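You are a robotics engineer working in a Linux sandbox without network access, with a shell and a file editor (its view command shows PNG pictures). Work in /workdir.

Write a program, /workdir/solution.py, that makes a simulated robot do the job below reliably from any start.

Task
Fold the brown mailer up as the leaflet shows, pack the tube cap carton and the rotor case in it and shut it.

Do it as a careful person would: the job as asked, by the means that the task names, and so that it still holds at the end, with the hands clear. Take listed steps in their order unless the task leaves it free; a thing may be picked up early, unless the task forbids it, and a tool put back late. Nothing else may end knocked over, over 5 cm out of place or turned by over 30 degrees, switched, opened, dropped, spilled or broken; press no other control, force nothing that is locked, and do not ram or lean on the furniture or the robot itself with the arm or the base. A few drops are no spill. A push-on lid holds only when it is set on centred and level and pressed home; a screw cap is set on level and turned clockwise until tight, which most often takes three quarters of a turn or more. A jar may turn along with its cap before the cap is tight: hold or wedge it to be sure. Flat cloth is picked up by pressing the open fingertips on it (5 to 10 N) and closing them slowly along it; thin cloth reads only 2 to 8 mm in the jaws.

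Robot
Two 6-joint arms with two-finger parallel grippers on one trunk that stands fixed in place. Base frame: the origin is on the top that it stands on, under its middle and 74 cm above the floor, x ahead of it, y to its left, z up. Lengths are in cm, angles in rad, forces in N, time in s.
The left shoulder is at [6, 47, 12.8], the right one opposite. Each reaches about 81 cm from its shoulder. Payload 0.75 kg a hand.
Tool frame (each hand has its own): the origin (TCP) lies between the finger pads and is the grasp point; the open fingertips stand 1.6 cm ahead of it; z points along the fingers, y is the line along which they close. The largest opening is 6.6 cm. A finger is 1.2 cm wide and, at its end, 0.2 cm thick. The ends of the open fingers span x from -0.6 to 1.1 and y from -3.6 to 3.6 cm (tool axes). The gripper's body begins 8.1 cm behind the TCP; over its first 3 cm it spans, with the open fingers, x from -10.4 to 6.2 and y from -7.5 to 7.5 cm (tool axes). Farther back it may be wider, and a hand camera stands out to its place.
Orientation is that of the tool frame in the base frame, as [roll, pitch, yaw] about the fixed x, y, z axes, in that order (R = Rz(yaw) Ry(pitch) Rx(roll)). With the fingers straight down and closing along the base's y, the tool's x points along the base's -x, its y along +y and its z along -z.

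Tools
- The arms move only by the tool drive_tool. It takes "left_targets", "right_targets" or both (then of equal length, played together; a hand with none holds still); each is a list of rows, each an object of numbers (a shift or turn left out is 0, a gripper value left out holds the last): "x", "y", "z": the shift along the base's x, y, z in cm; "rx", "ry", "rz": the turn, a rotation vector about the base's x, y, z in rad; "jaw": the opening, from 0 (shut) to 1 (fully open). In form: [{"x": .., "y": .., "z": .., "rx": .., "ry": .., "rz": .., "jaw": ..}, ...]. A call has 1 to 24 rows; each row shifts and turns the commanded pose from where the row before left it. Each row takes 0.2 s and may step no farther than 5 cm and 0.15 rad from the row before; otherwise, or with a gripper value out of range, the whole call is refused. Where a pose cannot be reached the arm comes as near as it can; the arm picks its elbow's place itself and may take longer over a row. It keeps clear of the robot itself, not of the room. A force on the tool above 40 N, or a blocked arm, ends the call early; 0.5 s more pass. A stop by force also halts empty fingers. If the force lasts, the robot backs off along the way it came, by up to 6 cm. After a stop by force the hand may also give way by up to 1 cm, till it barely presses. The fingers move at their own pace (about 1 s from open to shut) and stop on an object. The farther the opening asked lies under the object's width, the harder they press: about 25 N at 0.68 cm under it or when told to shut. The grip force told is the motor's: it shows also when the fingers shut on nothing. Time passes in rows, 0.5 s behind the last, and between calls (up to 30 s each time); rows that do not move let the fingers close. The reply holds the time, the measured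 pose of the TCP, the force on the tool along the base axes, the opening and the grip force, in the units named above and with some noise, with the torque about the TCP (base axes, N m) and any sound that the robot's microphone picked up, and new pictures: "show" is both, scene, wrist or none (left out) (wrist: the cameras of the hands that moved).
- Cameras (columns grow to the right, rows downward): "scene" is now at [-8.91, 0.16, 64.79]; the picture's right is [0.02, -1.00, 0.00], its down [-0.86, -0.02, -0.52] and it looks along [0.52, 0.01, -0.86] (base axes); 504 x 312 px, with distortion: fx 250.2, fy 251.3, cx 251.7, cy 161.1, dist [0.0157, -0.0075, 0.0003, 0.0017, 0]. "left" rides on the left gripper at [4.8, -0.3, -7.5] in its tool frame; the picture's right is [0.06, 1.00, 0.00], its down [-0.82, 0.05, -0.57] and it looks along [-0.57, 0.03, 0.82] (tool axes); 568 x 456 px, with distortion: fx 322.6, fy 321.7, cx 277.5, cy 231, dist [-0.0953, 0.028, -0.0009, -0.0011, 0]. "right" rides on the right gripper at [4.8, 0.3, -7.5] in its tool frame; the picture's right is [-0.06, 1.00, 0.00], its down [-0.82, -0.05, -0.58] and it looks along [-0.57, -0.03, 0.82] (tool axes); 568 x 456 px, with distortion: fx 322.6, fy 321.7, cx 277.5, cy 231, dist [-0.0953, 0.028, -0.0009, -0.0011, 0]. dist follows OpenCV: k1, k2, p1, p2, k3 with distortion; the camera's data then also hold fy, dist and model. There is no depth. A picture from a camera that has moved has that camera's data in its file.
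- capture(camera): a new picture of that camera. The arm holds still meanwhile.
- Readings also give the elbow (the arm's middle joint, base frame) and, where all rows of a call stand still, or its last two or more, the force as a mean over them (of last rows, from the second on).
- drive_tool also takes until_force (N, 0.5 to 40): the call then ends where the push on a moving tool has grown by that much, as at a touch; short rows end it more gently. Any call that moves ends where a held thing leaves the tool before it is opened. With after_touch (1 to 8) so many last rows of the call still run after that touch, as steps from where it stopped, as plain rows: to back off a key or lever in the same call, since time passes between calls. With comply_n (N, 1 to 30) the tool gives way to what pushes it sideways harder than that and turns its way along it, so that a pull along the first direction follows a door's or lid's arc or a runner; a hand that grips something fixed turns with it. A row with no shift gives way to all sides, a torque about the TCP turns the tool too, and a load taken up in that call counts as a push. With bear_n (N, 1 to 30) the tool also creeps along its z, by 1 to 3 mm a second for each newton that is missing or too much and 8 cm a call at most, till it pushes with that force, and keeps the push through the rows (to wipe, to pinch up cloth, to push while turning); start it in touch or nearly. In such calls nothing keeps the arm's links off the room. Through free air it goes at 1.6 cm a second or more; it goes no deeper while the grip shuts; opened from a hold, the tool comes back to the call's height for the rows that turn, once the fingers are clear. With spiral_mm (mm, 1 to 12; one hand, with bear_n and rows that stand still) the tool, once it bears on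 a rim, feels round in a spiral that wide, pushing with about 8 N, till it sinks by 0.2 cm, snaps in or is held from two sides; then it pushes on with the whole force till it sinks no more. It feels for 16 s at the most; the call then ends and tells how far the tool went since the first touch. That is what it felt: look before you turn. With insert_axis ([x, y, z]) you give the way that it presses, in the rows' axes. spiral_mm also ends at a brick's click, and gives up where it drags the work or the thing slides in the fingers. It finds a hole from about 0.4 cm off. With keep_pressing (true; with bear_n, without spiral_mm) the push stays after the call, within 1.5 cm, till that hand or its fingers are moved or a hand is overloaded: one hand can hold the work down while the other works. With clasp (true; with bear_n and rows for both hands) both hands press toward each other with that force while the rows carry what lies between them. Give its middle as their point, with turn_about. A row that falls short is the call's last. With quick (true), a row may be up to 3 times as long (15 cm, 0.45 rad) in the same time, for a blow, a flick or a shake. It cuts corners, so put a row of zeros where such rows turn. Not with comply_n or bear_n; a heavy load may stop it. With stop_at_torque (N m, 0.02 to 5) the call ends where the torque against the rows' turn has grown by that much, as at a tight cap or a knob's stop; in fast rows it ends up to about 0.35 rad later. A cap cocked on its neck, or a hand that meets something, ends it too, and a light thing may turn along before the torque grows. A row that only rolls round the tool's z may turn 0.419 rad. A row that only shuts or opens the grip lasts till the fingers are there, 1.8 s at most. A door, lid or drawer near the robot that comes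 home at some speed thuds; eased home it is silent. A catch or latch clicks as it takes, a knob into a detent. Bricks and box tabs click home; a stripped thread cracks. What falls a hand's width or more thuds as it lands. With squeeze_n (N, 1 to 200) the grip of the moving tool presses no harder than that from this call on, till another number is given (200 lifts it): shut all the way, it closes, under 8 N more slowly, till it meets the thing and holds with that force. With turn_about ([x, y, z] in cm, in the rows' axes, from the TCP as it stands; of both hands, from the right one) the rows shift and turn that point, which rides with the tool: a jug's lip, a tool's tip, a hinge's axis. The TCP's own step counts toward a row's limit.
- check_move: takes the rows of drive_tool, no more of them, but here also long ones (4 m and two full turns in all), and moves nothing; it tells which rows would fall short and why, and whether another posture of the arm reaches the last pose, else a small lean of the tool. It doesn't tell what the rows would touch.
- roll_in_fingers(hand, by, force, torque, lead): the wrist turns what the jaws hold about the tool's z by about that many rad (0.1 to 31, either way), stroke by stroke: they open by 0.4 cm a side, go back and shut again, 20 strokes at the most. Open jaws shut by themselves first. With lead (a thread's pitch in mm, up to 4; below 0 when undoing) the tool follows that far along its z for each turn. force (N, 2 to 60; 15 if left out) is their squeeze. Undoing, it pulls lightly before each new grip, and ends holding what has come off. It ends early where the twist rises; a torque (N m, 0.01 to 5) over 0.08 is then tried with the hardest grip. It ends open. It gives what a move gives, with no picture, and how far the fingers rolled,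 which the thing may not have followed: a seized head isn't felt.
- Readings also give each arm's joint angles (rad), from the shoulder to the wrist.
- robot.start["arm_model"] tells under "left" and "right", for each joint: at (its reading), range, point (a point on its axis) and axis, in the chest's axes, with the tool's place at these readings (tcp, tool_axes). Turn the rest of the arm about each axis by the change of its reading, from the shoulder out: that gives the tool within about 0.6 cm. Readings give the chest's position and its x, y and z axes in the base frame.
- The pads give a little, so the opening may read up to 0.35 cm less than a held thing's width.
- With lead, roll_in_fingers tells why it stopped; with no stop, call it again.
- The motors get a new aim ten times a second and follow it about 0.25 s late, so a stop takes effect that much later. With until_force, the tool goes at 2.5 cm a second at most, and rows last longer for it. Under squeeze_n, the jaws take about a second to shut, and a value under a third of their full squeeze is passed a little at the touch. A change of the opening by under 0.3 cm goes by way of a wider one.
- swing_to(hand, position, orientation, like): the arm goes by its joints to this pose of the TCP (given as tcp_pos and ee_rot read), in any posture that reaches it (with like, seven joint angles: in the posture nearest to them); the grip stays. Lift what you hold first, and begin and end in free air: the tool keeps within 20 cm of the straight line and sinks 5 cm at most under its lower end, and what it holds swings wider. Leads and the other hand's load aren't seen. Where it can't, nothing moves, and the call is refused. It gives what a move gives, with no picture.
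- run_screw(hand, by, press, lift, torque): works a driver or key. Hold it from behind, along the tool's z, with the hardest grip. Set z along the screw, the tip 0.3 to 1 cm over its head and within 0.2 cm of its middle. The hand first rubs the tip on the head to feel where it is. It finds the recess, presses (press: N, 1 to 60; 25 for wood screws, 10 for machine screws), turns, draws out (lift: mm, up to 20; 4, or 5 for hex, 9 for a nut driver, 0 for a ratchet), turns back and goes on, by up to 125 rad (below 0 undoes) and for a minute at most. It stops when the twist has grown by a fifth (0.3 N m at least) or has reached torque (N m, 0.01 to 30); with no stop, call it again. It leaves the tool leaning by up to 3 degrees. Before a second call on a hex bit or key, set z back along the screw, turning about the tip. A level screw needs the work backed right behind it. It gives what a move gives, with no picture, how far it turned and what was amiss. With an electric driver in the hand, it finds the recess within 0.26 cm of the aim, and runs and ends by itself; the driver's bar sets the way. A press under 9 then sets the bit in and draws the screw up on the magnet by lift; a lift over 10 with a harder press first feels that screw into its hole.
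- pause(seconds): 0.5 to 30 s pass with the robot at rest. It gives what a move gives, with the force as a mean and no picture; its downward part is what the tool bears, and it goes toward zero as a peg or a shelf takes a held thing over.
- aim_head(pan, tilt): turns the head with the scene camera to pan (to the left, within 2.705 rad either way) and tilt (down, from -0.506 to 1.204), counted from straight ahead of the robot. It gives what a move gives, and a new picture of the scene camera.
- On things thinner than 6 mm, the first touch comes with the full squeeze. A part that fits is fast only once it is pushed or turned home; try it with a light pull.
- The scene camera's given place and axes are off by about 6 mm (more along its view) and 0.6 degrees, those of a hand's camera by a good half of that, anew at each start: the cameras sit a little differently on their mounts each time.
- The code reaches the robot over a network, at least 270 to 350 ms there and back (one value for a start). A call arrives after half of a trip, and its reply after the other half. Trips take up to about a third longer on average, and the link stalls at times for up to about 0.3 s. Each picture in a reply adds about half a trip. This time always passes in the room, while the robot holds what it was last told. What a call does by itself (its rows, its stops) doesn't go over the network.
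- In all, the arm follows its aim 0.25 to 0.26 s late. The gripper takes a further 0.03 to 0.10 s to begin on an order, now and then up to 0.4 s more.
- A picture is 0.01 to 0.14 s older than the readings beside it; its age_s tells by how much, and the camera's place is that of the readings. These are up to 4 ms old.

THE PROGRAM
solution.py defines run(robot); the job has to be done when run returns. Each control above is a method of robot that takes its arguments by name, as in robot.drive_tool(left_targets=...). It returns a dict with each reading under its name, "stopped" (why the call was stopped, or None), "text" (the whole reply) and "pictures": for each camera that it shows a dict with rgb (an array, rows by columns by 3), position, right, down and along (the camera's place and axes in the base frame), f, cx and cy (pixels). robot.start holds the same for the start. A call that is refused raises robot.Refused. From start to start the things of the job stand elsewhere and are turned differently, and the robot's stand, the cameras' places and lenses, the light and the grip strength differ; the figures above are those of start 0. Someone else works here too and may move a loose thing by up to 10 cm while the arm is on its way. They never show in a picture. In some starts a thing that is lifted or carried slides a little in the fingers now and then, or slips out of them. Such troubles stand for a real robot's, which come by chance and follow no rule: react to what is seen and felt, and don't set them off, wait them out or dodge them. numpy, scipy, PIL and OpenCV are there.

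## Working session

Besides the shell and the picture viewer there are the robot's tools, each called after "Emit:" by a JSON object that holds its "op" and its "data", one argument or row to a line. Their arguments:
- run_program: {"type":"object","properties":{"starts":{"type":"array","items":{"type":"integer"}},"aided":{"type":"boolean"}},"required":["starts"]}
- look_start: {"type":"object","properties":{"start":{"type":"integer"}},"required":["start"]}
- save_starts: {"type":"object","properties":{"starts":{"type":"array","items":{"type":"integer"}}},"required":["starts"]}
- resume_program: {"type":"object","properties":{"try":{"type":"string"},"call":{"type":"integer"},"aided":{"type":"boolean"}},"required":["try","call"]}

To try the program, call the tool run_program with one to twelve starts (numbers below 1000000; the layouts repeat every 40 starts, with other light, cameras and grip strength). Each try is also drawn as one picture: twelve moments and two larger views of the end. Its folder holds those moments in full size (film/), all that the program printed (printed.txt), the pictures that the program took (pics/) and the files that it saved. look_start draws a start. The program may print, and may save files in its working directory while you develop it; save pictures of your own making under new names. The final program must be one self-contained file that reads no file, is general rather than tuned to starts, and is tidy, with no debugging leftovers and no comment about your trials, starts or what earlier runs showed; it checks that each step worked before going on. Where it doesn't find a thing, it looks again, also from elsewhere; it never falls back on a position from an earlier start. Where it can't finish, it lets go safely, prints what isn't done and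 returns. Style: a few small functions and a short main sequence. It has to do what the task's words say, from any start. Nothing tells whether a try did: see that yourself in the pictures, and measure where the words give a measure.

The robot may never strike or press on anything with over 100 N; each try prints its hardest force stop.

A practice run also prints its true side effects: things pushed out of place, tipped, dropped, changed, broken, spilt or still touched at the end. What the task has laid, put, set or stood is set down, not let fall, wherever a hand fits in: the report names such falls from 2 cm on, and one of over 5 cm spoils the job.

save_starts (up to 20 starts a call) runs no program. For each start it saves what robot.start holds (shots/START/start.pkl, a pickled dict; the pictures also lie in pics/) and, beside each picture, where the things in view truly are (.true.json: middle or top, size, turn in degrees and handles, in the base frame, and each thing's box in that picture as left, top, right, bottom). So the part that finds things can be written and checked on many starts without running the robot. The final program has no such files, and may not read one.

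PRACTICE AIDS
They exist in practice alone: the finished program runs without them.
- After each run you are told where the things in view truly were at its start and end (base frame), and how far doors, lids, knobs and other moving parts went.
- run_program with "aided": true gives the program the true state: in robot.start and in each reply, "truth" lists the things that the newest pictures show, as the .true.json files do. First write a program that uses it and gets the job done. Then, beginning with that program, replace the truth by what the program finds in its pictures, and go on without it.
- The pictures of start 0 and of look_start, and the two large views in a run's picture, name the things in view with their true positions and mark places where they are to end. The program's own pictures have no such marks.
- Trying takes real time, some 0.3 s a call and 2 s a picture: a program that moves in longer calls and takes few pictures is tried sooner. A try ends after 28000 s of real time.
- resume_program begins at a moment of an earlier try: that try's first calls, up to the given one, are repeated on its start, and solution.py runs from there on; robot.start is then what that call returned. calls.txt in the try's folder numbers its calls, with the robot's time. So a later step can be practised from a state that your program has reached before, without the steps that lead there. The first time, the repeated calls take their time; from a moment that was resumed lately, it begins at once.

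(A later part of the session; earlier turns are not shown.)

```bash
cd /workdir && cat src/2_sight.py && cat tools/lib.py tools/truth.py
```

```text
# ---------------------------------------------------------------- seeing

# What each camera's given pose may be off by: joint offsets, then shift and turn on its mount.
WRIST_DOUBT = np.r_[np.radians([1, 1, 1, 2.5, 2.5, 2.5]), [0.3] * 3, np.radians([0.4] * 3)]
CAMERA_DOUBT = np.r_[WRIST_DOUBT, WRIST_DOUBT, [0.7] * 3, np.radians([0.7] * 3)]
CAMERA_SLOTS = {'left': slice(0, 12), 'right': slice(12, 24), 'scene': slice(24, 30)}
PICTURE_DOUBT = np.r_[[0.04] * 3, np.radians([0.1] * 3)]
MOVED_BY = np.array([[True] * 3 + [fold in lineage(name) for fold in FOLDS] for name in PANELS])


def sample(image, pixels):
    """The image's values at these pixels, zero outside it."""
    flat = pixels.reshape(-1, pixels.shape[-2], 2).astype(np.float32)
    return cv2.remap(image, flat, None, cv2.INTER_LINEAR).reshape(pixels.shape[:-1] + image.shape[2:])


class View:
    """One picture, told apart into card, bright background and the dark robot."""

    def __init__(self, camera, reply, errors, table):
        self.camera, self.lens = camera, reply['pictures'][camera]
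        self.rgb = self.lens['rgb'].astype(np.float32)
        origin = np.array(self.lens['position'], float)
        axes = Rotation.from_matrix(np.column_stack([self.lens[k] for k in ('right', 'down', 'along')])).as_matrix()
        self.mount = origin, axes
        if camera in SIDE:
            self.q = read_joints(reply, camera)
            place, rotation = read_pose(reply, camera)
            self.mount = (origin - place) @ rotation, rotation.T @ axes
        self.correct(errors)
        smooth = cv2.GaussianBlur(self.rgb, (0, 0), 0.8) + 6
        tint = np.log(smooth[..., :1] / smooth[..., 1:])
        light = smooth[..., 1] / np.percentile(smooth[::4, ::4, 1], 90)
        if camera not in table:
            table[camera] = self.table_tint(tint, light)
        self.tint, self.light = tint - table[camera], light
        redder, warmer = np.moveaxis(self.tint, -1, 0)
        self.card = ((warmer > 0.21) & (redder > np.interp(warmer, [0.25, 0.4], [0.09, 0.03]))).astype(np.float32)
        self.clear = (1 - self.card) * (light > np.where(redder < 0.03, 0.27, 0.42))

    def table_tint(self, tint, light):
        """The colour of the table, which is the greenest of the bright things at its level."""
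        ground = np.stack(np.meshgrid(np.arange(-5, 30), np.arange(-40, 40), [0]), -1).reshape(-1, 3)
        pixels = self.project(ground)
        tints = sample(tint, pixels)[self.shows(pixels) & (sample(light, pixels) > 0.6)]
        return np.median(tints[tints[:, 0] < np.percentile(tints[:, 0], 10) + 0.06], axis=0)

    def correct(self, errors):
        """Put the camera where these errors say it is, and note how each of them moves it."""
        error = errors[CAMERA_SLOTS[self.camera]]
        origin, axes = self.mount
        twists = []
        if self.camera in SIDE:
            place, rotation, points, joints = chain(self.camera, self.q + error[:6])
            origin, axes = place + rotation @ origin, rotation @ axes
            twists = [np.hstack([joints, np.cross(points, joints)])]
        self.origin, self.axes = origin + axes @ error[-6:-3], axes @ spin(error[-3:])
        self.twists = np.vstack(twists + [np.hstack([0 * axes, axes.T]),
                                          np.hstack([axes.T, np.cross(self.origin, axes.T)])])

    def project(self, points):
        """The pixels of points in the base frame; far outside the picture for those behind the lens."""
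        seen = (points - self.origin) @ self.axes
        x, y = (np.clip(seen[..., i] / np.maximum(seen[..., 2], 1), -3, 3) for i in (0, 1))
        k1, k2, p1, p2, _ = self.lens['dist']
        r2 = x * x + y * y
        gain = 1 + k1 * np.minimum(r2, 2) + k2 * np.minimum(r2, 2) ** 2
        column = self.lens['f'] * (x * gain + 2 * p1 * x * y + p2 * (r2 + 2 * x * x)) + self.lens['cx']
        row = self.lens['fy'] * (y * gain + 2 * p2 * x * y + p1 * (r2 + 2 * y * y)) + self.lens['cy']
        return np.where(seen[..., 2:] > 1, np.stack([column, row], -1), -1e5)

    def shows(self, pixels, margin=2):
        return np.all((pixels > margin) & (pixels < np.array(self.rgb.shape[1::-1]) - 1 - margin), axis=-1)

    def silhouette(self, edges):
        mask = np.zeros(self.card.shape, np.uint8)
        slabs = [np.vstack([points + HALF_CARD * normal, points - HALF_CARD * normal]) for points, _, normal in edges]
        for pixels in np.split(self.project(np.vstack(slabs)), np.cumsum([len(slab) for slab in slabs])[:-1]):
            pixels = pixels[pixels[:, 0] > -1e4]
            if len(pixels) > 2:
                cv2.fillConvexPoly(mask, cv2.convexHull((pixels * 8).astype(np.int32)), 1, shift=3)
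        return mask

    def cover(self, edges):
        """How many square cm of card, and of background, show where the mailer is believed to be."""
        mask = self.silhouette(edges)
        scale = (np.linalg.norm(edges[0][0][0] - self.origin) / self.lens['f']) ** 2
        return np.array([cv2.mean(kind, mask)[0] for kind in (self.card, self.clear)]) * cv2.countNonZero(mask) * scale

    def outline(self, edges):
        """The edge points that stand against the background: place, pixel, outward direction and panel."""
        points, directions = (np.vstack([edge[i] for edge in edges] * 2) for i in (0, 1))
        panels = np.concatenate([[i] * len(edge[0]) for i, edge in enumerate(edges)] * 2)
        normals = np.array([edge[2] for edge in edges])[panels] * HALF_CARD
        pixels = self.project(points)
        along = self.project(points + 0.1 * directions) - pixels
        length = np.linalg.norm(along, axis=1, keepdims=True)
        outward = along[:, ::-1] * [1, -1] / (length + 1e-9) * np.repeat([1, -1], len(points) // 2)[:, None]
        points = points + normals * np.sign(np.sum((self.project(points + normals) - pixels) * outward, 1))[:, None]
        pixels = self.project(points)
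        beyond = sample(self.silhouette(edges), pixels[:, None] + np.array([[2.5], [4], [7]]) * outward[:, None])
        free = ~beyond.any(1) & (length[:, 0] > 0.12) & self.shows(pixels, 8)
        return points[free], pixels[free], outward[free], panels[free]

    def find_edges(self, pixels, outward, reach):
        """How far outward from each pixel the card truly ends, and whether it was seen to."""
        steps = np.arange(-int(reach.max()) - 8, int(reach.max()) + 9.)
        lines = pixels[:, None] + steps[:, None] * outward[:, None]
        aside = 1.5 * outward[:, None, ::-1] * [1, -1]
        colour = sum(sample(self.rgb, lines + k * aside) for k in (-1, 0, 1)) / 3
        contrast = np.linalg.norm(np.gradient(colour, axis=1), axis=2)
        inside = np.roll(uniform_filter1d(sample(self.card, lines), 5, axis=1), 3, 1)
        outside = np.roll(uniform_filter1d(sample(self.clear, lines), 5, axis=1), -4, 1)
        peak = (contrast >= np.roll(contrast, 1, 1)) & (contrast > np.roll(contrast, -1, 1))
        near = abs(steps) <= reach[:, None]
        score = contrast * (peak & near & (inside > 0.35) & (outside > 0.85)) / (1 + (steps / reach[:, None]) ** 2)
        rows, best = np.arange(len(pixels)), np.clip(score.argmax(1), 1, len(steps) - 2)
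        before, top, after = (contrast[rows, best + k] for k in (-1, 0, 1))
        return steps[best] + 0.5 * (before - after) / (before - 2 * top + after - 1e-6), score.max(1) > 3


class Sight:
    """A Kalman filter for the cameras' errors and the mailer's state, fed with the mailer's outline."""

    def __init__(self, box):
        self.box, self.table = box, {}
        self.errors = np.zeros(len(CAMERA_DOUBT))
        self.covariance = np.diag(np.r_[CAMERA_DOUBT, np.zeros(len(box.state))] ** 2)
        self.slots = {name: len(self.errors) + i for i, name in enumerate(box.state)}

    def views(self, reply):
        return [View(camera, reply, self.errors, self.table) for camera in reply['pictures']]

    def doubt(self, names, amount):
        for name in names:
            self.covariance[self.slots[name], self.slots[name]] += amount ** 2

    def doubt_place(self, amount):
        self.doubt('xy', amount)
        self.doubt(['heading'], 4 * amount)

    def evidence(self, view, narrowing):
        """The normal equations that one picture gives for the whole state."""
        points, pixels, outward, panels = view.outline(self.box.edges())
        if len(points) < 8:
            return 0 * self.covariance, 0 * self.covariance[0]
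        slope = np.stack([np.sum((view.project(points + 0.01 * axis) - pixels) * outward, 1) for axis in (U, V, Z)], 1)
        wrench = 100 * np.hstack([np.cross(points, slope), slope])
        rows = np.zeros((len(points), len(self.covariance)))
        rows[:, CAMERA_SLOTS[view.camera]] = -wrench @ view.twists.T
        rows[:, len(self.errors):] = wrench @ self.box.twists().T * MOVED_BY[panels]
        noise = np.hypot(0.7, 0.05 * np.linalg.norm(wrench[:, 3:], axis=1))
        spread = np.sqrt(np.sum(rows @ self.covariance * rows, 1))
        reach = np.minimum(3 * spread, 60) * narrowing + 3 * noise
        offset, seen = view.find_edges(pixels, outward, reach)
        weight = seen / (noise ** 2 + (reach - 3 * noise) ** 2 / 9) / (1 + (offset / (0.4 * reach)) ** 2)
        shake = wrench @ view.twists[-6:].T * PICTURE_DOUBT
        weighted = weight[:, None] * shake
        left = rows.T * weight - rows.T @ weighted @ np.linalg.solve(np.eye(6) + shake.T @ weighted, weighted.T)
        return left @ rows, left @ offset

    def fit(self, views):
        """Bring the estimate into line with the mailer's outline in these pictures."""
        prior = now = np.r_[self.errors, list(self.box.state.values())]
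        for narrowing in (1, 0.7, 0.45, 0.25, 0.12, 0.05, 0, 0):
            for view in views:
                view.correct(self.errors)
            information, pull = map(sum, zip(*[self.evidence(view, narrowing) for view in views]))
            gain = np.eye(len(now)) + self.covariance @ information
            now = now + np.linalg.solve(gain, self.covariance @ pull + prior - now)
            self.errors = now[:len(self.errors)]
            self.box.state.update(zip(self.box.state, now[len(self.errors):]))
        self.covariance = np.linalg.solve(gain, self.covariance)

    def agreement(self, views):
        """The share of card among what shows where the mailer is believed to be."""
        card, clear = sum(view.cover(self.box.edges()) for view in views)
        return (card + 1) / (card + clear + 1)

    def scan(self, views, name, values, reluctance=0.):
        """Give one entry of the state that of these values which covers the most card."""
        believed, scores = self.box[name], {}
        for value in [believed, *values]:
            self.box.state[name] = value
            edges = self.box.edges()
            card, clear = sum(view.cover(edges) for view in views)
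            scores[value] = card - clear - reluctance * min(abs(value - believed), 30)
        self.box.state[name] = max(scores, key=scores.get)
        return max(scores.values())

    def settle(self, views, strides=(2, 1, 0.5)):
        """Shift and turn the estimate till it covers the card."""
        for stride in strides:
            for name, size in (('x', stride), ('y', stride), ('heading', 4 * stride)):
                score = self.scan(views, name, self.box[name] + size * np.array([-1, 1]))
        return score

    def locate(self, view):
        """Search the table for the mailer, with no use of where it was."""
        ground = np.stack(np.meshgrid(np.arange(-40, 41), np.arange(-30, 31), [0], indexing='ij'), -1)[:, :, 0]
        seen = sample(view.card - view.clear, view.project(ground + [20, 0, 0]))
        guesses = []
        for heading in range(-180, 180, 12):
            self.box.set(x=20, y=0, heading=heading)
            shape = sample(view.silhouette(self.box.edges()), view.project(ground + [20, 0, 0]))
            match = cv2.filter2D(seen, -1, shape.astype(np.float32), borderType=cv2.BORDER_CONSTANT)[24:57, 10:51]
            x, y = np.unravel_index(match.argmax(), match.shape)
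            guesses.append((match.max(), x + 4., y - 20., heading))
        found = []
        for _, x, y, heading in sorted(guesses)[-4:]:
            self.box.set(x=x, y=y, heading=heading)
            found.append((self.settle([view]), self.box['x'], self.box['y'], self.box['heading']))
        self.box.set(**dict(zip(('x', 'y', 'heading'), max(found)[1:])))
        self.doubt_place(1.5)
import glob,pickle,json,time,sys
for f in sorted(glob.glob('/workdir/src/[0-9]*.py')): exec(compile(open(f).read(),f,'exec'))
np.set_printoptions(precision=2,suppress=True,linewidth=200)
exec(open('/workdir/tools/truth.py').read())
from PIL import Image
def overlay(view,box):
    im=view.rgb.astype(np.uint8).copy();P,px,n,pan=view.outline(box.edges())
    if len(P):
        off,seen=view.find_edges(px,n,np.full(len(P),5.))
        for p,o,s,k in zip(px,off,seen,n):
            cv2.circle(im,tuple((p*4).round().astype(int)),4,(0,255,0) if s and abs(o)<1.5 else (255,255,0) if s else (255,0,0),-1,shift=2)
    return im
def montage(ims,cols,sc=1,out='/workdir/v/a.png'):
    W=int(max(i.shape[1] for i in ims)*sc);H=int(max(i.shape[0] for i in ims)*sc);im=Image.new('RGB',(W*cols,H*-(-len(ims)//cols)))
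    for k,i in enumerate(ims): im.paste(Image.fromarray(i).resize((int(i.shape[1]*sc),int(i.shape[0]*sc)),Image.LANCZOS),(k%cols*W,k//cols*H))
    im.save(out)
TRUE_NAMES={'front wall':'front','back wall':'back','lid':'lid','tuck flap':'flap'}
for _k,_s in (('right','left'),('left','right')):
    TRUE_NAMES.update({f'{_k} {a}':f'{_s} {b}' for a,b in (('front ear','front ear'),('back ear','back ear'),('outer wall','outer'),('wall top','top'),('inner wall','inner'),('lid wing','wing'))})
def truth_of(things):
    out={}
    for t in things:
        n=t['name']
        if n=='brown mailer': out.update(x=t['centre'][0],y=t['centre'][1],heading=wrap(t['yaw']-90),tilt=t.get('tilt',0))
        elif n[13:] in TRUE_NAMES and 'now' in t: out[TRUE_NAMES[n[13:]]]=t['now']
        elif n in ('tube cap carton','rotor case'): out[n.split()[-1]]=(*t['centre'],t['yaw'],t.get('tilt',0))
    return out
def short(n): return n if ' ' not in n else n[0].upper()+''.join(w[0] if n.endswith('ear') else w[:3] for w in n.split()[1:])
```

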